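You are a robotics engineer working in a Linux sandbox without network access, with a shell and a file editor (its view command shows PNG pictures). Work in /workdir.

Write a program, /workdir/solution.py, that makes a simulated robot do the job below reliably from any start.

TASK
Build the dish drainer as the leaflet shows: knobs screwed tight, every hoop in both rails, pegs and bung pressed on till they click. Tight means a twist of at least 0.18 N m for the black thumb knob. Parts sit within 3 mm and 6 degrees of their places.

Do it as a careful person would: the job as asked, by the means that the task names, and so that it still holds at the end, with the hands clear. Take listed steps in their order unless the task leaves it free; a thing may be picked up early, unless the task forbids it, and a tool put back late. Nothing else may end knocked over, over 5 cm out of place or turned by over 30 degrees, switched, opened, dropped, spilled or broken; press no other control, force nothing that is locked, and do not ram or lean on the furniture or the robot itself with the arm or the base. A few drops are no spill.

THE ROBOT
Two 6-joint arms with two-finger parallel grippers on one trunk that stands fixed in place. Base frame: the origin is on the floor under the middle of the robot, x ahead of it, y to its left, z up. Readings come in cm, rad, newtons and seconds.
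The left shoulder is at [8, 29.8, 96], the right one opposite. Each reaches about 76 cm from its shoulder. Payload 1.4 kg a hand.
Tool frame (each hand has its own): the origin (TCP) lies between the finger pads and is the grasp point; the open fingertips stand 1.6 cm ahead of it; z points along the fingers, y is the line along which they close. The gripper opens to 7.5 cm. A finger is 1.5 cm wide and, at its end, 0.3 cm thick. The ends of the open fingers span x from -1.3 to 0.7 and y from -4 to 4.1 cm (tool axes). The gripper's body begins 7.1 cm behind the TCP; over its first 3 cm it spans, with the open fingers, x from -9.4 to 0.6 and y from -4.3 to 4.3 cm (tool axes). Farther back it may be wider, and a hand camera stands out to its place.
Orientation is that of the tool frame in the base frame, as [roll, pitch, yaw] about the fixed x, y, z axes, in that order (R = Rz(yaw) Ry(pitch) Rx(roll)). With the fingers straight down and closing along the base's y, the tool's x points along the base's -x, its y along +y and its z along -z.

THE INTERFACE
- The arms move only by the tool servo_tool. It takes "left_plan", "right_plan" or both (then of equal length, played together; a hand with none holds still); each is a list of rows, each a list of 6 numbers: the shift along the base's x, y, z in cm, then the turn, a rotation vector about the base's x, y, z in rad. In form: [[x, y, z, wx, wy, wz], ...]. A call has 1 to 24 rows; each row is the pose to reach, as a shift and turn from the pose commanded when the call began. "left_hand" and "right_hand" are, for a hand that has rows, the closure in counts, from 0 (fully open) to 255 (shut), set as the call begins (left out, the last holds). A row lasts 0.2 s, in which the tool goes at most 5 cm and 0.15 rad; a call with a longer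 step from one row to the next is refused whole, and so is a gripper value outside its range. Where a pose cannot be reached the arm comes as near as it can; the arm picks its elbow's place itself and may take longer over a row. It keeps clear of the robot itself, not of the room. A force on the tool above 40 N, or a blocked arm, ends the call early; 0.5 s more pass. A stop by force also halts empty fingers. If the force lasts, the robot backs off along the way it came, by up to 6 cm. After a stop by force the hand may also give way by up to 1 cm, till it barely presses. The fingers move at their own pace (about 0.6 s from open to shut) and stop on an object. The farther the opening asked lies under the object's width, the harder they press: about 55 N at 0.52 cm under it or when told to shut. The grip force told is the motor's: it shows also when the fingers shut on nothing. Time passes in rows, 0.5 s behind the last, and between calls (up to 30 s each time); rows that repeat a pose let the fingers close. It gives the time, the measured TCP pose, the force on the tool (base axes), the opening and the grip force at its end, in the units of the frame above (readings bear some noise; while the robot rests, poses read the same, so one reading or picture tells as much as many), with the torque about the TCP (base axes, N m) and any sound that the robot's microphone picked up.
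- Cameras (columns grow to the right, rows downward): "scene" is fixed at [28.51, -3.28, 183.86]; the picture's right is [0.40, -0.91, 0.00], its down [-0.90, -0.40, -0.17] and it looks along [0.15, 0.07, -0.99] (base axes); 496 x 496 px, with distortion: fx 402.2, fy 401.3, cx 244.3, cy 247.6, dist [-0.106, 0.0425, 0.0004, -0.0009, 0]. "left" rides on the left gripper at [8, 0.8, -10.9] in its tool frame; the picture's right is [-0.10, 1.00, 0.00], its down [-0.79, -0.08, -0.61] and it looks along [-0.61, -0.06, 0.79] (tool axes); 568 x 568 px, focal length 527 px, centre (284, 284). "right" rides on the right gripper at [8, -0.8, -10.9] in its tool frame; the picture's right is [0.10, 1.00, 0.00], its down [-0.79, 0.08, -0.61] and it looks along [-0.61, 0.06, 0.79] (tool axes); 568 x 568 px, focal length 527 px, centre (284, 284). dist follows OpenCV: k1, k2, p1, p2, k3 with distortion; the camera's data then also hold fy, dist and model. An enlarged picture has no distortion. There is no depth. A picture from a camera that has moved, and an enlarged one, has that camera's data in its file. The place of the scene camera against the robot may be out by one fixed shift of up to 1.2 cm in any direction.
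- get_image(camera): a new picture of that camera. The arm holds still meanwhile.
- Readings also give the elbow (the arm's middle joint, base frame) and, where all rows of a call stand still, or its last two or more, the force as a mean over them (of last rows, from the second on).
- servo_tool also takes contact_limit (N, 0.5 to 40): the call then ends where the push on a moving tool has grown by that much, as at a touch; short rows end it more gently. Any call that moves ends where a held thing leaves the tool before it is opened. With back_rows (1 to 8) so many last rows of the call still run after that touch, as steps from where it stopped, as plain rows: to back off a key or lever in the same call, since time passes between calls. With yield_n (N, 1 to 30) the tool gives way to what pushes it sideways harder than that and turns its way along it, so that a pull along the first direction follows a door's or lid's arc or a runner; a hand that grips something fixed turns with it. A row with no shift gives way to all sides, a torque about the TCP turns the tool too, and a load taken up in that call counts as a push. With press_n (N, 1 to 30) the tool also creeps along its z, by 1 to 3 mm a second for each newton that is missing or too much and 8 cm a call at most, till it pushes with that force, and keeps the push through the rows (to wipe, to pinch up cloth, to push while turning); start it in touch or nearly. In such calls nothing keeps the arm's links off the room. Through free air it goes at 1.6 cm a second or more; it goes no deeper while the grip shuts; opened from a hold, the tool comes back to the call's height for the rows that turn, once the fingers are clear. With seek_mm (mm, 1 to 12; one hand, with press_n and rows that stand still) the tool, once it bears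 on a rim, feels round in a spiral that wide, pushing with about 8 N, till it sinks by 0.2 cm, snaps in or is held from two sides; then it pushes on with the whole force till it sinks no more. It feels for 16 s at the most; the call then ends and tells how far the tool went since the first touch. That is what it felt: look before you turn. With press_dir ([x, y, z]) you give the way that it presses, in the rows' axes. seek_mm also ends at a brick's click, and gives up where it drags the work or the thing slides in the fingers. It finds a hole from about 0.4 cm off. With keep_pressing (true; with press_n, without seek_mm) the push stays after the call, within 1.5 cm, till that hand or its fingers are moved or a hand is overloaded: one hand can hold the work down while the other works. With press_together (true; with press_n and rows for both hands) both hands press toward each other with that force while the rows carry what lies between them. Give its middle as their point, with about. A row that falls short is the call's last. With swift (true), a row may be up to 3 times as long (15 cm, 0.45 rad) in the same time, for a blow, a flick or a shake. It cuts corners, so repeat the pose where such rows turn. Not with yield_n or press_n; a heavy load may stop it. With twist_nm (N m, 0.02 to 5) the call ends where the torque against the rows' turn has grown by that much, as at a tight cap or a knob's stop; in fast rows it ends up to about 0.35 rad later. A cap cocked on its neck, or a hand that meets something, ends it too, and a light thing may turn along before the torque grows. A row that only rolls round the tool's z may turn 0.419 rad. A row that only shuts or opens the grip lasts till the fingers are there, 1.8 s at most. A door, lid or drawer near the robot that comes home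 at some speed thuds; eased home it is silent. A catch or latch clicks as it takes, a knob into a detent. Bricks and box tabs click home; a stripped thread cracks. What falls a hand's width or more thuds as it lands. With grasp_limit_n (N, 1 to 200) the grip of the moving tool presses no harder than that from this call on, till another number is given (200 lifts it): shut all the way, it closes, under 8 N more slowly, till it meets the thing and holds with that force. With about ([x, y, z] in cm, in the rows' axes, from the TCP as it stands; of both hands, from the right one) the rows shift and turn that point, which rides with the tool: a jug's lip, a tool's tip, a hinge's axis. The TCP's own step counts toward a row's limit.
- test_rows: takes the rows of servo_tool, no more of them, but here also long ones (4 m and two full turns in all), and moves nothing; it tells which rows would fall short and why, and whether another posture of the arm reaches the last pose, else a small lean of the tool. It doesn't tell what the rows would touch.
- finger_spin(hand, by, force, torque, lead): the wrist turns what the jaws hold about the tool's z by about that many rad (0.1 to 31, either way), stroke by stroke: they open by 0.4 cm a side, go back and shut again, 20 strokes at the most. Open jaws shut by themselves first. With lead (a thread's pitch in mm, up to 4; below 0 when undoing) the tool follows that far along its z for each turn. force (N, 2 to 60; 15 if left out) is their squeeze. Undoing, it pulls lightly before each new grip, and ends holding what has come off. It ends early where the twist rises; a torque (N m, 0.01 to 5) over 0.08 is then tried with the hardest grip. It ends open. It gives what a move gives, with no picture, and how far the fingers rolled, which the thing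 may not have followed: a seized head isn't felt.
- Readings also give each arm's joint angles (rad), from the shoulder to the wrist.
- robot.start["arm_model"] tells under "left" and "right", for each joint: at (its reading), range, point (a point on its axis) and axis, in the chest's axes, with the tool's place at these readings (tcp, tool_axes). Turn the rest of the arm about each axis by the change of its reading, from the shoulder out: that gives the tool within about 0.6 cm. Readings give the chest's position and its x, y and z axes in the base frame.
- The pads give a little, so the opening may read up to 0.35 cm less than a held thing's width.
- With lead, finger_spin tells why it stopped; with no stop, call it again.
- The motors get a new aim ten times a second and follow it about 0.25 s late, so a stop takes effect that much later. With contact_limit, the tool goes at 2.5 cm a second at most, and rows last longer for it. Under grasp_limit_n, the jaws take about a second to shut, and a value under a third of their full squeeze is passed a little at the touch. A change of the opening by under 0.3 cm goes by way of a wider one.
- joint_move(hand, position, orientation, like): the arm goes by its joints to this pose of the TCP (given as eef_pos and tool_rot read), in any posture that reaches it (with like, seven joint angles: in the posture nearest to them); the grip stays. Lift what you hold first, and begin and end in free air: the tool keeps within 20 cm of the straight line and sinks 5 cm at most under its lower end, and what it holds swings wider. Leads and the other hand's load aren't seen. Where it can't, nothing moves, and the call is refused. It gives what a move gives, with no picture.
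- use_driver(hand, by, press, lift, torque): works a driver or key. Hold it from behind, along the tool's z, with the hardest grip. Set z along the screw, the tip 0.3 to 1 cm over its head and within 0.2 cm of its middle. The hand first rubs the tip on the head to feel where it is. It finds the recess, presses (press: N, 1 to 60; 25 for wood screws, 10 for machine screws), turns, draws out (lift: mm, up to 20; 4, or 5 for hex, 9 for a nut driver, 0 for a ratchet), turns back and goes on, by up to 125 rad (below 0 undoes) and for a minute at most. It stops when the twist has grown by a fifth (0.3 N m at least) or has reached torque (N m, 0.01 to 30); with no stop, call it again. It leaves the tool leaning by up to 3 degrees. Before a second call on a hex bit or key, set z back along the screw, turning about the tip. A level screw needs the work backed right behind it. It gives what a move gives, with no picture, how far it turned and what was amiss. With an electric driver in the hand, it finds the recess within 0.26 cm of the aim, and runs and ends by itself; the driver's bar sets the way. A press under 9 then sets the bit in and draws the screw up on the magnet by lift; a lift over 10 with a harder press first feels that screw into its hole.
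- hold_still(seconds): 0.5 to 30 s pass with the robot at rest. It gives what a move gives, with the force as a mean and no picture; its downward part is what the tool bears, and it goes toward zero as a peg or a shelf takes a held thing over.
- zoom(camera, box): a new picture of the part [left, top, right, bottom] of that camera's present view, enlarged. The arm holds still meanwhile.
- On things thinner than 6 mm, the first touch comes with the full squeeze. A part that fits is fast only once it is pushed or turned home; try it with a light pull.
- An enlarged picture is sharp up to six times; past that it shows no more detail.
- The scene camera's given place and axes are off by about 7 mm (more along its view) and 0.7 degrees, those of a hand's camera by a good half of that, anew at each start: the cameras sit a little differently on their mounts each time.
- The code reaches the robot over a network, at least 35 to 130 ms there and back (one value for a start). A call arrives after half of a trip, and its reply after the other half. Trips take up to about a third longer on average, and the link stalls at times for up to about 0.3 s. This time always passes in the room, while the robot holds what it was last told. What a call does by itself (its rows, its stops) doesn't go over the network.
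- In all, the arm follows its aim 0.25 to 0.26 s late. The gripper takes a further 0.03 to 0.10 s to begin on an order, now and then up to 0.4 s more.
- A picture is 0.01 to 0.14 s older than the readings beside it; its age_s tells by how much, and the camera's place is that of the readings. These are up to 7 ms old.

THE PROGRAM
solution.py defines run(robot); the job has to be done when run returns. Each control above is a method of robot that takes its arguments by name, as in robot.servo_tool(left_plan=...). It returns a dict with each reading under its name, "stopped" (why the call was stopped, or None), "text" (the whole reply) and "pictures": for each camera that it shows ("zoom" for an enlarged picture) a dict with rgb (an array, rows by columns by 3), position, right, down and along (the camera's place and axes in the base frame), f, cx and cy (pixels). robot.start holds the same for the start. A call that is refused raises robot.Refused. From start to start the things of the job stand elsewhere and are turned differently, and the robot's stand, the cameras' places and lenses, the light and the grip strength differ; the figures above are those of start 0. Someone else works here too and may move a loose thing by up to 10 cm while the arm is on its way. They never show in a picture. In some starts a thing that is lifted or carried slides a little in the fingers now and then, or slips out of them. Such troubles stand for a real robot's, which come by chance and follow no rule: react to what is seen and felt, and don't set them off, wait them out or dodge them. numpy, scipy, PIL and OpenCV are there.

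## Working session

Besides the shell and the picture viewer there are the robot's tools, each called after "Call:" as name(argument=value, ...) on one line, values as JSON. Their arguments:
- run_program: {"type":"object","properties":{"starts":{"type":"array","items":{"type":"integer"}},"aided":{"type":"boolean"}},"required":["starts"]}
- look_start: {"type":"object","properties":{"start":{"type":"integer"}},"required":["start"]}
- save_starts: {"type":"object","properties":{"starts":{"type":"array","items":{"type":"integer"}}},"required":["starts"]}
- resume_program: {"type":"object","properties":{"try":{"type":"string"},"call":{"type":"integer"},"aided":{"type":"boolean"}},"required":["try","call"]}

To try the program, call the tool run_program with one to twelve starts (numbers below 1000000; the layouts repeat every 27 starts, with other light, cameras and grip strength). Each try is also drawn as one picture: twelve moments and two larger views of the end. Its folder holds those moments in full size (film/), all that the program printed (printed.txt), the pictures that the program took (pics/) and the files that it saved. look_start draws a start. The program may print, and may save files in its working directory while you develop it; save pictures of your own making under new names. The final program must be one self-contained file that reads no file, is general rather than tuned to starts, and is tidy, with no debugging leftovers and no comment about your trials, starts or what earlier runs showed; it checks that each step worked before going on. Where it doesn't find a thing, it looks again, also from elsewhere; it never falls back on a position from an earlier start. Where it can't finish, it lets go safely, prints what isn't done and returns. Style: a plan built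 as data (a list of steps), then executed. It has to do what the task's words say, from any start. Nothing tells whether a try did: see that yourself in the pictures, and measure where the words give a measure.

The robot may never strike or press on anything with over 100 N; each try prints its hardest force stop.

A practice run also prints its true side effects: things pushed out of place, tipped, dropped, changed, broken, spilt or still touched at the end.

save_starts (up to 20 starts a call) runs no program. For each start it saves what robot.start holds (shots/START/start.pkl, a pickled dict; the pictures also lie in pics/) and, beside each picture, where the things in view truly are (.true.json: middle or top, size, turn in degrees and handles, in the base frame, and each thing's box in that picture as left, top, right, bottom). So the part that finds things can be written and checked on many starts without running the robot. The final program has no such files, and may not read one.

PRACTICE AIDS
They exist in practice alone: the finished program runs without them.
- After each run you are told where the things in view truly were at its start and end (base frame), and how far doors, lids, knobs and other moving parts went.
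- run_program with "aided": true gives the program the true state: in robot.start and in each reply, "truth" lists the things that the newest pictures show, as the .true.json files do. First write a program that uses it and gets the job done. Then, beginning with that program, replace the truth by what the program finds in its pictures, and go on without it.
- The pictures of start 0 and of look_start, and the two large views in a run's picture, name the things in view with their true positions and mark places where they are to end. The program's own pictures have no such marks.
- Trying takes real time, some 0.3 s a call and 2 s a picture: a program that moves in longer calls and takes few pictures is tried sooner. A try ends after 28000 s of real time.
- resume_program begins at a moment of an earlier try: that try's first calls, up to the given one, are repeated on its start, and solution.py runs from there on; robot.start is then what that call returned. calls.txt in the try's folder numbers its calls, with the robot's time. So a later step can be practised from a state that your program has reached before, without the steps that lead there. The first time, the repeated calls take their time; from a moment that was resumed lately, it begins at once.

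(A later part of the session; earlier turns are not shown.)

```bash
cd /workdir && cat src/c_parts.py src/d_arm.py
```

```text
# ---------------------------------------------------------------- shapes

Edge = namedtuple("Edge", "points cue facing merges", defaults=(None, False))


class Shape:
    """Convex solids, and the outlines by which they are known in a picture."""

    def __init__(self, solids, edges=(), cue=None):
        self.solids = solids
        self.edges = [Edge(s.points, cue, merges=True) for s in solids if cue] + list(edges)
        self.radius = max(norm(s.points, axis=1).max() for s in solids)

    @cached_property
    def skin(self):
        return np.vstack([s.skin(min(0.25 + s.radius / 20, 1.5)) for s in self.solids])

    @cached_property
    def corners(self):
        return np.unique(np.vstack([s.triangles.reshape(-1, 3) for s in self.solids]), axis=0)

    def bodies(self, T, margin=0.0):
        return [(solid, T, margin) for solid in self.solids]

    def visible_edges(self, T, view, bodies):
        """The edges that a view shows: places, outward normals and cues."""
        eye = apply(inv(T), view.eye)
        places, normals, cues = [np.zeros((0, 3))], [np.zeros((0, 2))], []
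        for edge in self.edges:
            if edge.facing is not None and unit(eye - edge.points.mean(0)) @ edge.facing < 0.15:
                continue
            points, across = outline(view, apply(T, edge.points))
            if len(points):
                others = [(s, T, -0.02) for s in self.solids if s.points is not edge.points]
                keep = ~hidden(view.eye, points, others, 9.0 if edge.merges else 0.998)
                places.append(points[keep])
                normals.append(across[keep])
                cues += [edge.cue] * keep.sum()
        places, normals = np.vstack(places), np.vstack(normals)
        keep = ~hidden(view.eye, places, view.hidden_by + list(bodies))
        return places[keep], normals[keep], np.array(cues, str)[keep]


def rounded(half_x, half_y, radius, z):
    return np.vstack([circle(radius, z, x * (half_x - radius), y * (half_y - radius), 32)
                      for x in (1, -1) for y in np.linspace(-1, 1, 9)])


FLOOR, RIM, STUD_TOP, PIN_TOP, RING_TOP, DRAIN_TOP = 0.62, 1.55, 3.72, 2.0, 1.82, 1.42
HALF_WIDTH, HALF_LENGTH = 9.8, 19.8
STUDS = [(5, 17), (-5, 17), (5, -6), (-5, -6)]
PINS = [(0, -10.8), (-5.8, -10.8), (-5.8, -16.5)]
RING, DRAIN = (5.18, -14.6), (-0.6, -16.8)
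HOOP_HOLES = [-7.5, -4.5, -1.5, 1.5, 4.5, 7.5]


def base_shape():
    a, b = HALF_WIDTH, HALF_LENGTH
    posts = [lathe([(0.3, FLOOR), (0.3, STUD_TOP - 0.15), (0.18, STUD_TOP)], *at) for at in STUDS]
    posts += [lathe([(0.49, FLOOR), (0.49, PIN_TOP - 0.14), (0.35, PIN_TOP)], *at) for at in PINS]
    posts += [lathe([(3.25, FLOOR), (3.25, RING_TOP)], *RING),
              lathe([(1.4, FLOOR), (1.4, DRAIN_TOP)], *DRAIN)]
    walls = [block((s * (a - 0.4), s * a), (1 - b, b - 1), (0, RIM)) for s in (1, -1)]
    walls += [block((1 - a, a - 1), (s * (b - 0.4), s * b), (0, RIM)) for s in (1, -1)]
    edges = [Edge(np.r_[rounded(a, b, 1.6, RIM), rounded(a, b, 1.6, 0.44)], "light"),
             Edge(circle(2.97, RING_TOP, *RING), "any"), Edge(circle(0.93, DRAIN_TOP, *DRAIN), "dark")]
    return Shape(posts + walls, edges + [Edge(post.points, "dark") for post in posts])


BASE = base_shape()
WHITE_FLOOR = grid(np.array([0, 4, FLOOR]), 7, 12, 1.0)

# Sections through a finger: z, its two ends in x, its two faces outward from the pad.
FINGER = [(1.6, 0.53, -0.71, 0, 0.24), (1.3, 0.53, -0.96, 0, 0.32), (-1.09, 0.53, -2.99, 0.06, 0.75),
          (-4.88, 0.53, -6.18, 0.3, 2.26), (-5.5, 0.53, -8.89, 1.31, 2.58)]
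PALM = block((-9.4, 0.7), (-6.5, 6.5), (-10.5, -5.3))
WRIST = lathe([(4.3, -21), (4.3, -10)], x=-4.3)
WRIST_MOTORS = Shape([block((-10, 4), (-4, 4), (-4, 11))])
LINK = block((-4.5, 4.5), (-4.5, 4.5), (-5, 30))
CAMERA = Solid([(x, y, z) for y in (-3.2, 3.2)
                for x, z in ((9.8, -9.5), (6.2, -12.3), (11.5, -11.7), (8, -14.8), (0, -15), (0, -12.5))])


@lru_cache(maxsize=64)
def hand_shape(opening):
    fingers = [Solid([(x, side * (opening / 2 + y), z) for z, *s in piece for x in s[:2] for y in s[2:]])
               for side in (1, -1) for piece in (FINGER[:3], FINGER[2:])]
    return Shape(fingers + [PALM], [Edge(f.points, "dark", merges=True) for f in fingers])


class Assembly:
    """Shapes that are fixed to each other, given as (shape, pose)."""

    def __init__(self, members):
        self.members = members

    def visible_edges(self, T, view, bodies):
        found = []
        for shape, at in self.members:
            others = [body for other, there in self.members if there is not at
                      for body in other.bodies(T @ there, -0.03)]
            found.append(shape.visible_edges(T @ at, view, others + list(bodies)))
        return [np.concatenate(column) for column in zip(*found)]


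ROUND = 24
FINGERTIP = FINGER[0][0]
Grip = namedtuple("Grip", "tool point width pitch cost")


def pinches(point, width, depth, cost=0.0, yaw=0, roll=0):
    """Grips on a point of a part, all round the closing line; the tips pass it by depth."""
    return [Grip(pose(point, downward(yaw, pitch, roll)) @ pose(Z * (depth - FINGERTIP)),
                 np.array(point, float), width, pitch, cost + abs(pitch) / 30)
            for pitch in np.arange(-180, 180, 7.5)]


class Part(Shape):
    """A loose thing. It stands along z as it is mounted, and looks the same in so many turns.

    rests are the rotation vectors, in degrees, by which it can lie on a table, and
    leans those from which it settles upright when it is let go.
    """

    def __init__(self, name, colour, turns, rests, grips, solids, edges=(), cue=None, leans=()):
        super().__init__(solids, edges, cue)
        self.name, self.colour, self.turns, self.grips = name, colour, turns, grips
        self.points = np.vstack([solid.points for solid in solids])
        self.middle = (self.points.min(0) + self.points.max(0)) / 2
        self.inner = np.vstack([0.75 * s.skin(s.radius / 3) + 0.25 * s.middle for s in solids])
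        arms = self.inner - self.middle
        self.leverage = np.array([norm(np.cross(arms, axis), axis=1).mean() for axis in (X, Y, Z)])
        self.rests = [self.standing(rot(np.multiply(rest, DEG))) for rest in rests]
        self.leans = [rot(lean * DEG) for lean in leans]

    def standing(self, rotation):
        """The pose with this rotation that lies on z = 0, its middle over the origin."""
        return pose([*-(rotation @ self.middle)[:2], -(self.points @ rotation[2]).min()], rotation)

    def alike(self, T):
        return [T @ turn(Z * 2 * np.pi * k / self.turns) for k in range(self.turns)]

    def stances(self, rest, step):
        """A way of lying, turned in steps that move its ends by about step."""
        turns = self.turns if abs(rest[2, 2]) > 0.99 else 1
        extent = norm(apply(rest, self.points)[:, :2], axis=1).max()
        count = 1 if turns == ROUND else int(2 * np.pi * extent / step / turns) + 1
        return [turn(Z * 2 * np.pi * k / count / turns) @ rest for k in range(count)]


def wire(a, b, radius):
    along = pose(a, rot(swing(Z, b - a)))
    return Solid(*(apply(along, np.r_[circle(radius, 0, count=n), circle(radius, norm(b - a), count=n)])
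                   for n in (24, 8)))


def hoop_solids():
    side = np.array([(5, 0, 0)] + [(2.8 + 2.2 * np.cos(a), 0, 7.8 + 2.2 * np.sin(a))
                                   for a in np.linspace(0, np.pi / 2, 5)])
    line = np.r_[side, side[::-1] * [-1, 1, 1]]
    return [wire(a, b, 0.26) for a, b in zip(line, line[1:])]


def fin(turned):
    return Solid(apply(turn(Z * turned), [(x, y, z) for half, z in ((2.1, 0), (2.49, 0.4), (2.49, 7.2))
                                          for x in (half, -half) for y in (0.14, -0.14)]))


RAIL = Part("rail", "wood", 2, [0 * X, 90 * X],
            [grip for x in (0, -3, 3) for z, cost in ((1.1, 0), (1.6, 2))
             for grip in pinches((x, 0, z), 2.4, 0.65, cost + abs(x) / 2)]
            + [grip for x in (0, -3, 3) for grip in pinches((x, -0.7, 1), 2.0, 0.45, 2, roll=90)],
            [Solid(list(itertools.product(np.linspace(-12.8, 12.8, 9), (-1.2, 1.2), (0, 2))))],
            [Edge(circle(0.3, 2, x), "dark", Z) for x in (-11.5, *HOOP_HOLES, 11.5)], "wood",
            [-36 * X, -40 * X, -44 * X])
KNOB = Part("knob", "black", ROUND, [0 * Y, 87 * Y, 180 * Y],
            pinches((0, 0, 1.15), 2.7, 0.7) + pinches((0, 0, 0.95), 2.7, 0.35, 2),
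            [lathe([(0.98, 0.4), (1.36, 0.65), (1.36, 1.63), (1.21, 1.8)]), lathe([(0.98, 0), (0.98, 0.5)])],
            [Edge(circle(0.35, 0), "dark", -Z)], "dark", [8 * Y, 16 * Y, 24 * Y])
BUNG = Part("bung", "red", ROUND, [0 * Y, 62 * Y, 90 * Y, 180 * Y],
            pinches((0, 0, 1.4), 2.6, 0.35) + pinches((0, 0, 1.15), 2.6, 0.35, 2),
            [lathe([(1.3, 0.86), (1.3, 1.8), (1.14, 2.0)]), lathe([(0.77, 0), (0.93, 0.16), (0.93, 0.96)])],
            cue="red", leans=[8 * Y, 16 * Y, 24 * Y])
HOOP = Part("hoop", None, 2, [90 * X],
            [grip for roll in (22, -22, 34, -34, 46, -46)
             for grip in pinches((0, 0, 10), 0.5, 1.0, (abs(roll) - 22) / 12, roll=roll)],
            hoop_solids(), cue="any")
CUP = Part("cup", None, ROUND, [0 * Y, 90 * Y], pinches((0, 0, 6.6), 5.8, 1.4),
           [lathe([(2.9, 0), (2.9, 8)])], [Edge(circle(2.9, 8), "grey", Z), Edge(circle(2.68, 8), "dark", Z)], "any")
DIVIDER = Part("divider", "teal", 4, [0 * Y, 63.64 * (X + Y)], pinches((0, 0, 8.9), 1.4, 0.6),
               [fin(0), fin(np.pi / 2), lathe([(0.69, 7), (0.69, 9.65), (0.54, 9.8)])], cue="teal")
PEG = Part("peg", "teal", ROUND, [0 * Y, 95 * Y], pinches((0, 0, 7.5), 1.4, 1.4) + pinches((0, 0, 6), 1.46, 0.4, 2),
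           [lathe([(0.79, 1.5), (0.68, 8.9), (0.46, 9.4)]), lathe([(1.5, 0), (1.5, 0.45), (0.79, 1.7)])],
           cue="teal")
STAND = Part("hoop stand", "wood", 2, [0 * X], [],
             [block((x - 1.05, x + 1.05), (-13.8, 13.8), (0.3, 2.6)) for x in (-5, 5)]
             + [block((-6.2, 6.2), (-13.8, 13.8), (0, 0.4))], cue="wood")
STAND_SLOTS = [pose((0, y, 0.4)) for y in (-11.5, -6.9, -2.3, 2.3, 6.9, 11.5)]
SHEET = np.array([(x, y, z) for x, z in ((0, 0.2), (15, 26.3)) for y in np.linspace(-21, 21, 9)])
LEAFLET = Shape([Solid(np.r_[SHEET, SHEET * [1, 1, 0]])], [Edge(SHEET, "light")])
MAT = Shape([block((-18.1, 18.1), (-41.1, 41.1), (-40, 0))], [Edge(rounded(18.1, 41.1, 2.5, 0), "blue")])


# ---------------------------------------------------------------- arms

OPEN = 7.5
STIFFNESS = np.array([80, 80, 80, 10, 10, 10]) * 100.0  # N cm per rad

# What calibration finds, and how large each error may be expected to be.
OFFSETS, SAG, FOOT, TIP, MOUNT = np.split(np.arange(24), [6, 12, 15, 18])
ERROR_SIZES = np.repeat([3 * DEG, 1 * DEG, 1.5, 0.6, 0.35, 0.5 * DEG], [6, 6, 3, 3, 3, 3])


class Trouble(Exception):
    """Something did not go as planned; the step may be tried again."""


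class Link:
    """The robot and its newest readings."""

    def __init__(self, robot):
        self.robot = robot
        self.readings = robot.start
        self.heard = ""

    def call(self, name, **arguments):
        try:
            reply = getattr(self.robot, name)(**arguments)
        except self.robot.Refused as refusal:
            raise Trouble(f"{name} was refused: {refusal}") from None
        if "left_eef_pos" in reply:
            self.readings = reply
        self.heard += str(reply.get("heard", ""))
        return reply

    def picture(self, camera, box=None):
        if box is None:
            return self.call("get_image", camera=camera)["pictures"][camera]
        return self.call("zoom", camera=camera, box=box)["pictures"]["zoom"]


class Chain:
    """An arm's links. Its angles count from the upright, stretched arm."""

    AXES = (Z, Y, Y, Y, X, Z)

    def __init__(self, model, chest):
        at, limits, points, axes = (np.delete(model[key], 2, axis=0)
                                    for key in ("at", "range", "point", "axis"))
        points = points + chest
        tool = pose(np.add(model["tcp"], chest), np.transpose(model["tool_axes"]))
        wrist = points[5] + axes[5] * ((points[4] - points[5]) @ axes[5])
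        self.foot = np.r_[points[0, :2], points[1, 2]]
        self.lengths = norm(np.diff([self.foot, *points[1:4], wrist], axis=0), axis=1)
        self.steps = [self.foot, *(self.lengths[:, None] * [X, Z, Z, Z]), np.zeros(3)]
        self.to_tool = (tool[:3, 3] - wrist) @ tool[:3, :3]
        q = self.angles(tool)
        signs = np.sign((self.joint_axes(self.frames(q)) * axes).sum(1))
        self.limits = np.sort(q[:, None] + signs[:, None] * (limits - at[:, None]))
        self.limits[2, 0] = 0.3

    def frames(self, q):
        """The frame behind each joint, then the tool's."""
        found = [np.eye(4)]
        for step, axis, value in zip(self.steps, self.AXES, q):
            found.append(found[-1] @ pose(step, rot(axis * value)))
        return np.array(found[1:] + [found[-1] @ pose(self.to_tool)])

    def tool(self, q):
        return self.frames(q)[-1]

    def joint_axes(self, frames):
        return np.einsum("kij,kj->ki", frames[:6, :3, :3], self.AXES)

    def torques(self, q, point, force):
        """What a force at a point of the tool does to each joint."""
        frames = self.frames(q)
        levers = apply(frames[-1], point) - frames[:6, :3, 3]
        return (np.cross(levers, force) * self.joint_axes(frames)).sum(1)

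    def angles(self, tool):
        out, upper, fore, last = self.lengths
        x, y, z = tool[:3, 3] - tool[:3, :3] @ self.to_tool - self.foot
        heading = math.atan2(y, x)
        R = rot(-Z * heading) @ tool[:3, :3]
        slope = math.atan2(R[0, 2], R[2, 2]) % (2 * np.pi)
        r, z = math.hypot(x, y) - out - last * math.sin(slope), z - last * math.cos(slope)
        cosine = (r * r + z * z - upper ** 2 - fore ** 2) / (2 * upper * fore)
        elbow = math.acos(max(-1, min(1, cosine)))
        shoulder = math.atan2(r, z) - math.atan2(fore * math.sin(elbow), upper + fore * math.cos(elbow))
        return np.array([heading, shoulder, elbow, slope - shoulder - elbow,
                         math.atan2(-R[1, 2], math.hypot(R[1, 0], R[1, 1])), math.atan2(R[1, 0], R[1, 1])])

    def room(self, q):
        """How far the nearest joint is from its limit."""
        return min((q - self.limits[:, 0]).min(), (self.limits[:, 1] - q).min())


class Arm:
    """One arm, driven in true poses: its calibration stands between them and the readings."""

    def __init__(self, link, side):
        start = link.robot.start
        self.link, self.side = link, side
        self.chain = Chain(start["arm_model"][side], start["chest position"])
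        self.order, self.adrift = self.reading, True
        self.given_mount = inv(self.reading) @ camera_of(start["pictures"][side])
        self.errors = np.zeros(len(ERROR_SIZES))
        self.sightings = []
        self.balance = np.ones(3)
        self.held = self.grip = None
        self.hold = np.eye(4)

    def read(self, name):
        return np.array(self.link.readings[f"{self.side}_{name}"])

    @property
    def reading(self):
        return pose(self.read("eef_pos"), Rotation.from_euler("xyz", self.read("tool_rot")).as_matrix())

    @property
    def opening(self):
        return max(float(self.read("gripper_width")), 0.0)

    @property
    def gripping(self):
        return self.held is not None and abs(self.opening - self.grip.width + 0.1) < 0.3

    @property
    def tool(self):
        return self.corrected(self.reading, self.errors)

    @property
    def aim(self):
        return self.corrected(self.order, self.errors)

    def joint_errors(self, q, errors):
        return errors[OFFSETS] + errors[SAG] * self.chain.torques(q, (-4, 0, -12), -Z / 30)

    def corrected(self, reading, errors):
        q = self.chain.angles(reading)
        return pose(errors[FOOT]) @ self.chain.tool(q + self.joint_errors(q, errors)) @ pose(errors[TIP])

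    def uncorrected(self, tool):
        true = q = self.angles(tool)
        for _ in range(2):
            q = true - self.joint_errors(q, self.errors)
        return self.chain.tool(q)

    def angles(self, tool):
        return self.chain.angles(pose(-self.errors[FOOT]) @ tool @ pose(-self.errors[TIP]))

    def placed(self, q):
        return pose(self.errors[FOOT]) @ self.chain.tool(q) @ pose(self.errors[TIP])

    def frames(self, tool):
        return pose(self.errors[FOOT]) @ self.chain.frames(self.angles(tool))

    def room(self, tool):
        q = self.angles(tool)
        return min(self.chain.room(q), self.chain.room(q - self.errors[OFFSETS]))

    @property
    def mount(self):
        return changed(self.given_mount, self.errors[MOUNT])

    def view(self, picture):
        tool = self.tool
        return View(picture, tool @ self.mount, hand_shape(round(self.opening, 1)).bodies(tool, 0.12), self.balance)

    def foresight(self, tool):
        """What the camera would take in from a pose, with the hand open."""
        blank = self.link.robot.start["pictures"][self.side]
        return View(blank, tool @ self.mount, hand_shape(OPEN).bodies(tool, 0.6))

    def look(self):
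        return self.view(self.link.picture(self.side))

    def note(self, reading, camera, information, slack):
        """Keeps where the camera was found: in the room or, with no reading, on the hand."""
        doubt = inv(information + 1e-2 * np.eye(6))
        doubt += np.diag(np.repeat([slack, 2 * slack * DEG], 3) ** 2)
        self.sightings.append((reading, camera, inv(np.linalg.cholesky(doubt))))

    def calibrate(self):
        """Fits the errors to all sightings; returns how far off each of them is left."""
        def misses(scaled):
            errors = scaled * ERROR_SIZES
            mount = changed(self.given_mount, errors[MOUNT])
            return np.concatenate([scaled] + [
                weight @ change(camera, mount if reading is None else self.corrected(reading, errors) @ mount)
                for reading, camera, weight in self.sightings])

        result = least_squares(misses, self.errors / ERROR_SIZES + 1e-2, loss="soft_l1", f_scale=2,
                               max_nfev=25, ftol=1e-4)
        self.errors = result.x * ERROR_SIZES
        return norm(result.fun[len(ERROR_SIZES):].reshape(-1, 6), axis=1)

    def renew_order(self):
        """A stop leaves the robot with an order of its own; this sets a known one."""
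        reading = self.reading
        with contextlib.suppress(Trouble):
            self.link.call("joint_move", hand=self.side, position=self.read("eef_pos").tolist(),
                           orientation=self.read("tool_rot").tolist(), like=self.read("joint angles").tolist())
            self.order, self.adrift = reading, False

    def play(self, poses, rest=0, **options):
        """Moves through true poses, a row each if the speed limits allow; tells of a wanted stop."""
        if self.adrift and poses:
            self.renew_order()
        orders, haste = [self.order], 3 if options.get("swift") else 1
        for tool in poses:
            orders += between(orders[-1], self.uncorrected(tool), 4.8 * haste, 0.145 * haste)
        orders = orders[1:] + orders[-1:] * rest
        for first in range(0, len(orders), 24):
            batch = orders[first:first + 24]
            options[f"{self.side}_plan"] = [change(self.order, T).tolist() for T in batch]
            reply = self.link.call("servo_tool", **options)
            self.order = batch[-1]
            if reply["stopped"] or "short" in reply["text"]:
                self.order, self.adrift = self.reading, True
                if reply["stopped"] and options.keys() & {"twist_nm", "press_n", "contact_limit"}:
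                    return True
                if poses or reply["stopped"]:
                    raise Trouble(f"the {self.side} arm was stopped: {reply['stopped'] or 'out of reach'}")
        return False

    def line(self, tool, pace=1.5, rest=0):
        self.play(between(self.aim, tool, pace, 0.1), rest)

    def pushing(self, tool, force):
        """The order under which the soft arm, held at a pose, pushes with a force."""
        q = self.angles(tool)
        return self.placed(q + self.chain.torques(q, (0, 0, 0), force) / STIFFNESS)

    def press(self, force, rest=5, **options):
        """Bears straight down with a force."""
        down = unit(change(self.order, self.uncorrected(raised(self.aim, -1)))[:3])
        self.play([], rest, press_n=force, press_dir=down.tolist(), **options)
        self.order, self.adrift = self.reading, True

    def set_opening(self, opening):
        counts = int(np.clip(round(255 * (1 - opening / OPEN)), 0, 255))
        self.play([], rest=2, **{f"{self.side}_hand": counts})
```

```bash
cd /workdir && cat src/e_bench.py
```

```text
# ---------------------------------------------------------------- the bench

MAT_THICKNESS = 0.7
TALLEST = 11.5
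BERTH = block((-15, 36), (-12.5, 12.5), (0, 140))
STOCK = {STAND: 1, RAIL: 2, DIVIDER: 1, PEG: 3, BUNG: 1, CUP: 1, KNOB: 4, HOOP: 6}


class Match(namedtuple("Match", "likeness pose view count leaning", defaults=(1000, False))):
    """Matches in one view are ranked by how many edges speak for them."""

    @property
    def evidence(self):
        return (self.likeness - 0.35 - 0.06 * self.leaning) * self.count

    @property
    def upright(self):
        return self.pose[2, 2] > 0.99

    def __lt__(self, other):
        return self.evidence < other.evidence

    def __gt__(self, other):
        return self.evidence > other.evidence


class Thing:
    def __init__(self, shape, T):
        self.shape, self.pose = shape, T
        self.mounted = False
        self.leaning = False

    @property
    def middle(self):
        return apply(self.pose, self.shape.middle)


@lru_cache(maxsize=64)
def whole_hand(opening):
    return Shape(hand_shape(opening).solids + [WRIST, CAMERA])


class Bench:
    """What is known of the table, and how the arms get about over it."""

    def __init__(self, robot):
        self.link = Link(robot)
        self.arms = [Arm(self.link, side) for side in ("left", "right")]
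        self.at_work = None
        self.things = []
        self.furniture = {"platform": block((-30, 17), (-44, 44), (0, 90)),
                          "trunk": block((-30, 13), (-37, 37), (0, 101))}
        self.lots = np.random.default_rng(0)
        self.mat = self.table = self.area = None
        self.base = None
        self.scene_error = np.eye(4)
        self.scene_balance = np.ones(3)
        self.whole_scene = None

    def gap(self, shape, T, ignore=(), enough=3.0):
        """The least room between a shape and what is on and round the table."""
        skin = apply(T, shape.skin)
        low, high = skin.min(0) - enough, skin.max(0) + enough
        least = min([enough] + [solid.distance(skin).min() for solid in self.furniture.values()
                                if not solid.beyond(low, high)])
        back = inv(T)
        for thing in self.things:
            if least <= 0 or thing in ignore:
                continue
            at = thing.pose[:3, 3]
            if norm(at - np.clip(at, low, high)) > thing.shape.radius:
                continue
            points = apply(back @ thing.pose, thing.shape.skin).T.copy()
            for solid in shape.solids:
                near = (abs(points - solid.middle[:, None]) < solid.half[:, None] + least).all(0)
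                if near.any():
                    least = min(least, solid.distance(points.T[near]).min())
        return least

    def floor_gap(self, shape, T):
        if self.mat is None:
            return np.inf
        skin = apply(T, shape.skin)
        return (skin - self.on_ground(skin))[:, 2].min()

    def wrist_gap(self, arm, tool):
        """The room round an arm's wrist, and between its end and where the other arm waits."""
        wrist = arm.frames(tool)[3]
        y = sum(other.chain.foot[1] + other.errors[FOOT][1] for other in self.arms if other is not arm)
        points = np.r_[apply(tool, whole_hand(OPEN).corners), apply(wrist, WRIST_MOTORS.corners)]
        return min(BERTH.distance(points - y * Y).min(), self.gap(WRIST_MOTORS, wrist, [arm.held]),
                   self.floor_gap(WRIST_MOTORS, wrist))

    def arm_gap(self, arm, tool):
        moving = [(whole_hand(round(arm.opening, 1)), tool)]
        if arm.held:
            moving.append((arm.held.shape, tool @ arm.hold))
        gaps = [min(self.gap(*each, [arm.held]), self.floor_gap(*each)) for each in moving]
        return min(self.wrist_gap(arm, tool), *gaps)

    def travel(self, arm, goal, rest=3):
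        """Goes to a pose by the lowest way that is clear."""
        def lifted(tool, height):
            q = arm.angles(raised(tool, max(height - tool[2, 3], 0)))
            limits = arm.chain.limits + [0.06, -0.06]
            return np.clip(np.clip(q, *limits.T), *(limits.T + arm.errors[OFFSETS]))

        def path(corners):
            poses = []
            for a, b in zip(corners, corners[1:]):
                count = int((abs(b - a) / [0.07, 0.08, 0.1, 0.1, 0.1, 0.12]).max()) + 1
                poses += [arm.placed(q) for q in np.linspace(a, b, count + 1)[1:]]
            return poses

        def wanted(tool):
            """Less than the usual room will do only next to a tight start or goal."""
            return min([2.5] + [gap + 0.3 * norm(change(end, tool) * [1, 1, 1, 8, 8, 8]) for end, gap in ends]) - 0.3

        start, ways = arm.aim, []
        ends = [(end, self.arm_gap(arm, end)) for end in (start, goal)]
        for rise in (0, 3, 6, 10, 14, 20, 28):
            height = min(start[2, 3], goal[2, 3]) + rise
            poses = path([arm.angles(start), lifted(start, height), lifted(goal, height), arm.angles(goal)])
            gaps, wishes = np.transpose([(self.arm_gap(arm, tool), wanted(tool)) for tool in poses])
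            if (gaps >= np.minimum(wishes, 0.5)).all():
                ways.append((np.maximum(wishes - gaps, 0).sum(), poses))
                if not ways[-1][0]:
                    break
        if not ways:
            raise Trouble(f"the {arm.side} arm has no clear way")
        poses = min(ways, key=lambda way: way[0])[1]
        arm.play(poses, rest)

    def park(self, arm):
        home = pose(arm.chain.foot + arm.errors[FOOT] + [16, 0, 8], downward(0, 20))
        if norm(change(arm.aim, home)) > 0.5:
            self.travel(arm, home, rest=0)

    def scene_view(self, points=None):
        """An enlarged picture from the fixed camera, of some points or of all it sees."""
        size = len(self.link.robot.start["pictures"]["scene"]["rgb"])
        box = [0, 0, size, size] if points is None else self.whole_scene.box_round(points)
        picture = self.link.picture("scene", box)
        bodies = []
        for arm in self.arms:
            bodies += whole_hand(round(arm.opening, 1)).bodies(arm.tool, 2.0)
            bodies += [(LINK, T, 1.0) for T in arm.frames(arm.tool)[1:3]]
        return View(picture, self.scene_error @ camera_of(picture), bodies, self.scene_balance)

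    def find_base(self):
        view = self.whole_scene = self.scene_view()
        places = np.array(list(itertools.product(range(30, 80), range(-35, 35), (70, 75, 80))), float)
        stances = [turn(Z * yaw * DEG) for yaw in range(0, 360, 5)]
        fits = [fit(BASE, T, [view], (1, 1, 3, 0.7, 0.7, 3)) for T in search(BASE, view, stances, places, 0.7)]
        rough = max(fits, key=lambda found: found.support).pose
        view = self.scene_view(apply(rough, circle(HALF_LENGTH + 4, 0)))
        fits = [fit(BASE, rough @ turn(Z * yaw), [view], (0.6, 0.6, 1.5, 0.5, 0.5, 1)) for yaw in (0, np.pi)]
        found = max(fits, key=lambda found: found.support)
        if found.support < 0.35:
            raise Trouble("the base is not to be seen")
        self.scene_balance = self.scene_balance * view.whitening(apply(found.pose, WHITE_FLOOR))
        level = turn(swing(found.pose[:3, 2], Z), found.pose[:3, 3])
        self.scene_error = level @ self.scene_error
        self.base = Thing(BASE, level @ found.pose)
        self.things = [self.base]
        self.whole_scene = self.scene_view()
        x, _, z = self.base.pose[:3, 3]
        self.furniture["unseen"] = block((18, 150), (-150, 150), (0, z + TALLEST))
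        self.furniture["leaflet"] = block((x + 14, 150), (-150, 150), (0, z + 35))

    def viewpoints(self, arm, targets, distance, count, lean=1.0):
        """Clear poses, drawn by lot, from which the hand camera faces one of the targets."""
        found = []
        for _ in range(40 * count):
            axes = downward(*self.lots.uniform((-110, -30, -30), (110, 40, 30)) * lean)
            target = targets[self.lots.integers(len(targets))]
            tool = pose(target - axes @ apply(arm.mount, distance * unit(Z - 0.15 * Y)), axes)
            if arm.room(tool) > 0.15 and self.arm_gap(arm, tool) > 2.5:
                found.append(tool)
            if len(found) == count:
                break
        return found

    def calibrate(self, arm):
        """Finds the errors of an arm's readings by looking at the base from many sides."""
        base, used = self.base.pose, [np.zeros(6)]
        arm.sightings = []
        for k in range(20):
            first = len(used) == 1
            targets = apply(base, [(0, 0, 0)] if first else [(0, y, 0) for y in (-13, -8, 0, 8, 13)])
            options = self.viewpoints(arm, targets, 42 if first else (34, 38, 31)[k % 3], 25, 0.4 if first else 1)
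            if not options:
                continue
            tool = max(options, key=lambda T: norm((arm.angles(T) - used) * [2, 1, 1, 1, 2, 1], axis=1).min())
            arm.set_opening((OPEN, 2.5, 5.0, 1.0)[k % 4])
            self.travel(arm, tool)
            picture = self.link.picture(arm.side)
            in_hand = View(picture, arm.mount)
            found = fit(hand_shape(round(arm.opening, 2)), np.eye(4), [in_hand],
                        np.full(6, 0.3 if first else 0.08), frame=pose(in_hand.eye))
            if found.support > 0.5:
                arm.note(None, inv(found.pose) @ in_hand.camera, found.information, 0.05)
                arm.calibrate()
            view = arm.view(picture)
            doubt = np.array([1, 1, 1, 2, 2, 2]) * max(1.2 - 0.2 * len(used), 0.3)
            guesses = [base]
            if len(used) < 4:
                places = base[:3, 3] + list(itertools.product(range(-10, 11), range(-10, 11), (-4, -2, 0, 2, 4)))
                stances = [pose(rotation=rot(Z * yaw * DEG) @ base[:3, :3]) for yaw in range(-9, 10, 3)]
                guesses += search(BASE, view, stances, places, 0.7)
            fits = [fit(BASE, T, [view], doubt, frame=pose(view.eye)) for T in guesses]
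            fits = [fit(BASE, found.pose, [view], doubt / 2, frame=pose(view.eye)) for found in fits]
            found = max(fits, key=lambda found: (found.support - 0.2) * found.count)
            if found.support > 0.45:
                arm.note(arm.reading, base @ inv(found.pose) @ view.camera, found.information, 0.06)
                used.append(arm.angles(tool))
                if first:
                    arm.balance = arm.balance * view.whitening(apply(found.pose, WHITE_FLOOR))
                if (arm.calibrate() < 6)[[s[0] is not None for s in arm.sightings]].sum() >= 12:
                    break
        else:
            raise Trouble(f"the {arm.side} arm could not be calibrated")
        arm.set_opening(OPEN)

    def shift_base(self, T):
        """Takes a new pose for the base and for all that is mounted on it."""
        motion = T @ inv(self.base.pose)
        for thing in self.things:
            if thing.mounted or thing is self.base:
                thing.pose = motion @ thing.pose

    def level_base(self):
        T = self.base.pose
        self.shift_base(pose([*T[:2, 3], self.table + MAT_THICKNESS], rot(Z * math.atan2(T[1, 0], T[0, 0]))))

    def assembly(self):
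        """The base with its rails, and the bodies that may hide them."""
        members = [self.base] + [rail for rail in self.all_of(RAIL) if rail.mounted]
        shape = Assembly([(thing.shape, inv(self.base.pose) @ thing.pose) for thing in members])
        return shape, self.bodies(*members)

    def refind_base(self, view):
        """Looks for the base anywhere near its last place; tells whether it was there."""
        self.level_base()
        shape, bodies = self.assembly()
        T = self.base.pose
        stances = [pose(rotation=rot(Z * yaw * DEG) @ T[:3, :3]) for yaw in range(-24, 25, 2)]
        fits = [fit(shape, guess, [view], (0.5, 0.5, 0.15, 0.2, 0.2, 1.5), bodies)
                for guess in search(shape, view, stances, grid(T[:3, 3], 12, 12, 0.6), 0.5)]
        found = max(fits, key=lambda found: (found.support - 0.2) * found.count)
        if found.support > 0.45:
            self.shift_base(found.pose)
            self.level_base()
        return found.support > 0.45

    def find_fixture(self, shape, places, rotation=np.eye(3)):
        view = self.whole_scene
        stances = [pose(rotation=rot(Z * yaw * DEG) @ rotation) for yaw in range(-30, 31, 2)]
        fits = [fit(shape, T, [view], (1, 1, 1e-3, 1e-3, 1e-3, 2)) for T in search(shape, view, stances, places, 0.8)]
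        return max(fits, key=lambda found: found.support)

    def find_mat(self):
        """Takes the table, and the walls round it, from where the mat lies."""
        base = self.base.pose
        found = self.find_fixture(MAT, grid(base[:3, 3], 20, 25, 1.0), base[:3, :3])
        if found.support < 0.4:
            raise Trouble("the mat is not to be seen")
        self.table = base[2, 3] - MAT_THICKNESS
        self.mat = Solid(apply(found.pose, MAT.solids[0].points))
        (near, right, _), (far, left, _) = self.mat.points.min(0), self.mat.points.max(0)
        self.furniture["wall"] = block((-50, 150), (right - 99, right - 18), (0, 200))
        self.area = np.array([(near - 4, right - 19), (far + 18, left + 19)])

    def find_leaflet(self):
        behind = np.r_[self.mat.points[:, 0].max() + 9, self.mat.middle[1], self.table]
        found = self.find_fixture(LEAFLET, grid(behind, 10, 40, 1.0))
        if found.support > 0.4:
            self.furniture["leaflet"] = Solid(apply(found.pose, LEAFLET.solids[0].points))

    def inside_mat(self, points):
        return -self.mat.distance(np.c_[points[:, :2], np.full(len(points), self.table - 20)])

    def on_ground(self, points):
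        """The points brought down onto the table, the mat or the base."""
        z = self.table + MAT_THICKNESS * (self.inside_mat(points) > 0)
        in_base = (abs(apply(inv(self.base.pose), points)[:, :2]) < (HALF_WIDTH, HALF_LENGTH)).all(1)
        return np.c_[points[:, :2], np.where(in_base, self.base.pose[2, 3] + FLOOR, z)]

    def bodies(self, *but):
        return [(self.furniture["leaflet"], np.eye(4), 0.5)] + [
            body for thing in self.things if thing not in but
            for body in thing.shape.bodies(thing.pose, -0.15 if thing is self.base else 0.15)]

    def in_sight(self, view, points, bodies):
        return view.shows(points) & ~hidden(view.eye, points, view.hidden_by + bodies)

    def match(self, part, guess, view, bodies, slack, lean=0.02):
        """Fits a part to a view; the likeness, from 0 to 1, counts outline and colour.

        Shifting or turning may move the part's sides by slack, and tilting by lean.
        """
        if self.in_sight(view, apply(guess, part.inner), bodies).mean() < 0.2:
            return Match(0.0, guess, view)
        turns = np.array([lean, lean, slack]) / np.sqrt(guess[:3, :3] ** 2 @ part.leverage ** 2) / DEG
        found = fit(part, guess, [view], (slack, slack, min(slack, 0.3), *turns), bodies,
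                    pose(apply(guess, part.middle)))
        inner = apply(found.pose, part.inner)
        seen = self.in_sight(view, inner, bodies)
        coloured = view.has_colour(part.colour, inner)[seen].sum() / max(seen.sum(), 1)
        likeness = found.support * min(coloured / 0.85, 1) * min(seen.mean() / 0.45, 0.8 + 0.2 * seen.mean())
        usual = guess[2, :3] @ part.rests[0][2, :3] > 0.8
        return Match(likeness * (1.0 if usual else 0.95), found.pose, view, found.count)

    def spot(self, part, view, places, bodies, keep=4, lean=0.02):
        """The best matches for a part at rest on one of the places."""
        places = self.on_ground(places)
        places = places[((places[:, :2] > self.area[0]) & (places[:, :2] < self.area[1])).all(1)]
        middles = [places + apply(rest, part.middle) for rest in part.rests]
        places = places[np.any([view.has_colour(part.colour, middle) for middle in middles], axis=0)]
        places = places[self.in_sight(view, places + apply(part.rests[0], part.middle), bodies)]
        if not len(places):
            return []
        slack = 0.3 + part.radius / 80
        guesses = [guess for k, rest in enumerate(part.rests)
                   for guess in search(part, view, part.stances(rest, 2 * slack), places, slack, 2 if k else keep)]
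        return [self.match(part, guess, view, bodies, slack, lean) for guess in guesses]

    def all_of(self, part):
        return [thing for thing in self.things if thing.shape is part]

    def missing(self):
        return [part for part, count in STOCK.items() if len(self.all_of(part)) < count]

    def vacant(self, part, T, but=None):
        """Whether a part could be there without passing through a known thing."""
        inner = apply(T, part.inner)
        inside = [solid.distance(apply(inv(at), inner)) < 0 for solid, at, _ in self.bodies(but)]
        within = [solid.distance(apply(inv(T) @ thing.pose, thing.shape.skin)).min()
                  for thing in self.things if thing is not but for solid in part.solids]
        return np.any(inside, axis=0).mean() < 0.15 and min(within) > -0.9

    def take_stock(self, views, leads, bar):
        """Adds the missing things that the newest view and one from elsewhere agree on."""
        places = grid(np.r_[self.area.mean(0), self.table], *np.ptp(self.area, axis=0) / 2, 0.5)

        def agreement(matches):
            best = max(matches)
            others = [m.likeness for m in matches if norm(m.view.eye - best.view.eye) > 8]
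            return min(best.likeness, max(others, default=0) + 0.1)

        for part in STOCK:
            if part not in self.missing() or (part in (RAIL, HOOP) and not self.all_of(STAND)):
                continue
            bodies = self.bodies()
            for matches in leads[part]:
                matches.append(self.match(part, max(matches).pose, views[-1], bodies, 0.4, 0.2))
            for new in self.spot(part, views[-1], places, bodies, 3 + 2 * STOCK[part], 0.2):
                if new.likeness > 0.4 and self.vacant(part, new.pose):
                    leads[part].append([new] + [self.match(part, new.pose, view, bodies, 0.4, 0.2) for view in views[:-1]])
            for matches in sorted(leads[part], key=agreement, reverse=True):
                T = max(matches, key=lambda m: m.likeness - norm(m.view.eye - m.pose[:3, 3]) / 300).pose
                if agreement(matches) > bar and part in self.missing() and self.vacant(part, T):
                    self.things.append(Thing(part, T))
                    if part is STAND:
                        self.things += [Thing(HOOP, T @ slot) for slot in STAND_SLOTS]

    def sweep(self, near):
        """Views of the table, first from the fixed camera, then by hand wherever least was seen."""
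        cells = grid(np.r_[self.area.mean(0), self.table + 2], *np.ptp(self.area, axis=0) / 2, 3.0)
        cells = cells[self.furniture["leaflet"].distance(cells) > 0]
        if near is None:
            away = np.maximum(-self.inside_mat(cells), 0)
            tiles = grid(np.r_[self.mat.middle[:2] + [4, 0], self.table], 14, 42, 28)
        else:
            away = np.maximum(norm(cells[:, :2] - near[:2], axis=1) - 8, 0)
            tiles = [np.r_[near[:2], self.table]]
        weights = 1 / (1 + (away / 6) ** 2)
        for middle in tiles:
            yield self.scene_view(middle + circle(24, 3))
        while True:
            options = []
            for arm in self.arms:
                targets = self.lots.choice(cells, 40, p=weights / weights.sum())
                for tool in self.viewpoints(arm, targets, self.lots.uniform(32, 44), 12):
                    blank = arm.foresight(tool)
                    shown = blank.shows(cells, 30) & self.in_sight(blank, cells, self.bodies())
                    options.append((shown * np.minimum(48 / norm(cells - blank.eye, axis=1), 1) ** 3, arm, tool))
            shown, arm, tool = max(options, key=lambda option: option[0] @ weights)
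            weights = weights * (1 - 0.8 * shown)
            self.call_on(arm)
            self.travel(arm, tool)
            yield arm.look()

    def survey(self, near=None):
        """Looks round, from above all things, until nothing is missing."""
        self.call_on(None)
        self.furniture["unseen"] = block((18, 150), (-150, 150), (0, self.table + TALLEST))
        views, leads = [], {part: [] for part in STOCK}
        try:
            for view in itertools.islice(self.sweep(near), 30):
                views.append(view)
                self.take_stock(views, leads, max(0.74 - 0.012 * len(views), 0.45))
                view.cues.clear()
                if not self.missing():
                    return
        finally:
            del self.furniture["unseen"]
        raise Trouble(f"a {self.missing()[0].name} is not to be found")

    def call_on(self, arm):
        """Gets every other arm out of the way, first the one that has been at work."""
        for other in sorted(self.arms, key=lambda other: other is not self.at_work):
            if other is not arm:
                self.park(other)
        self.at_work = arm
```

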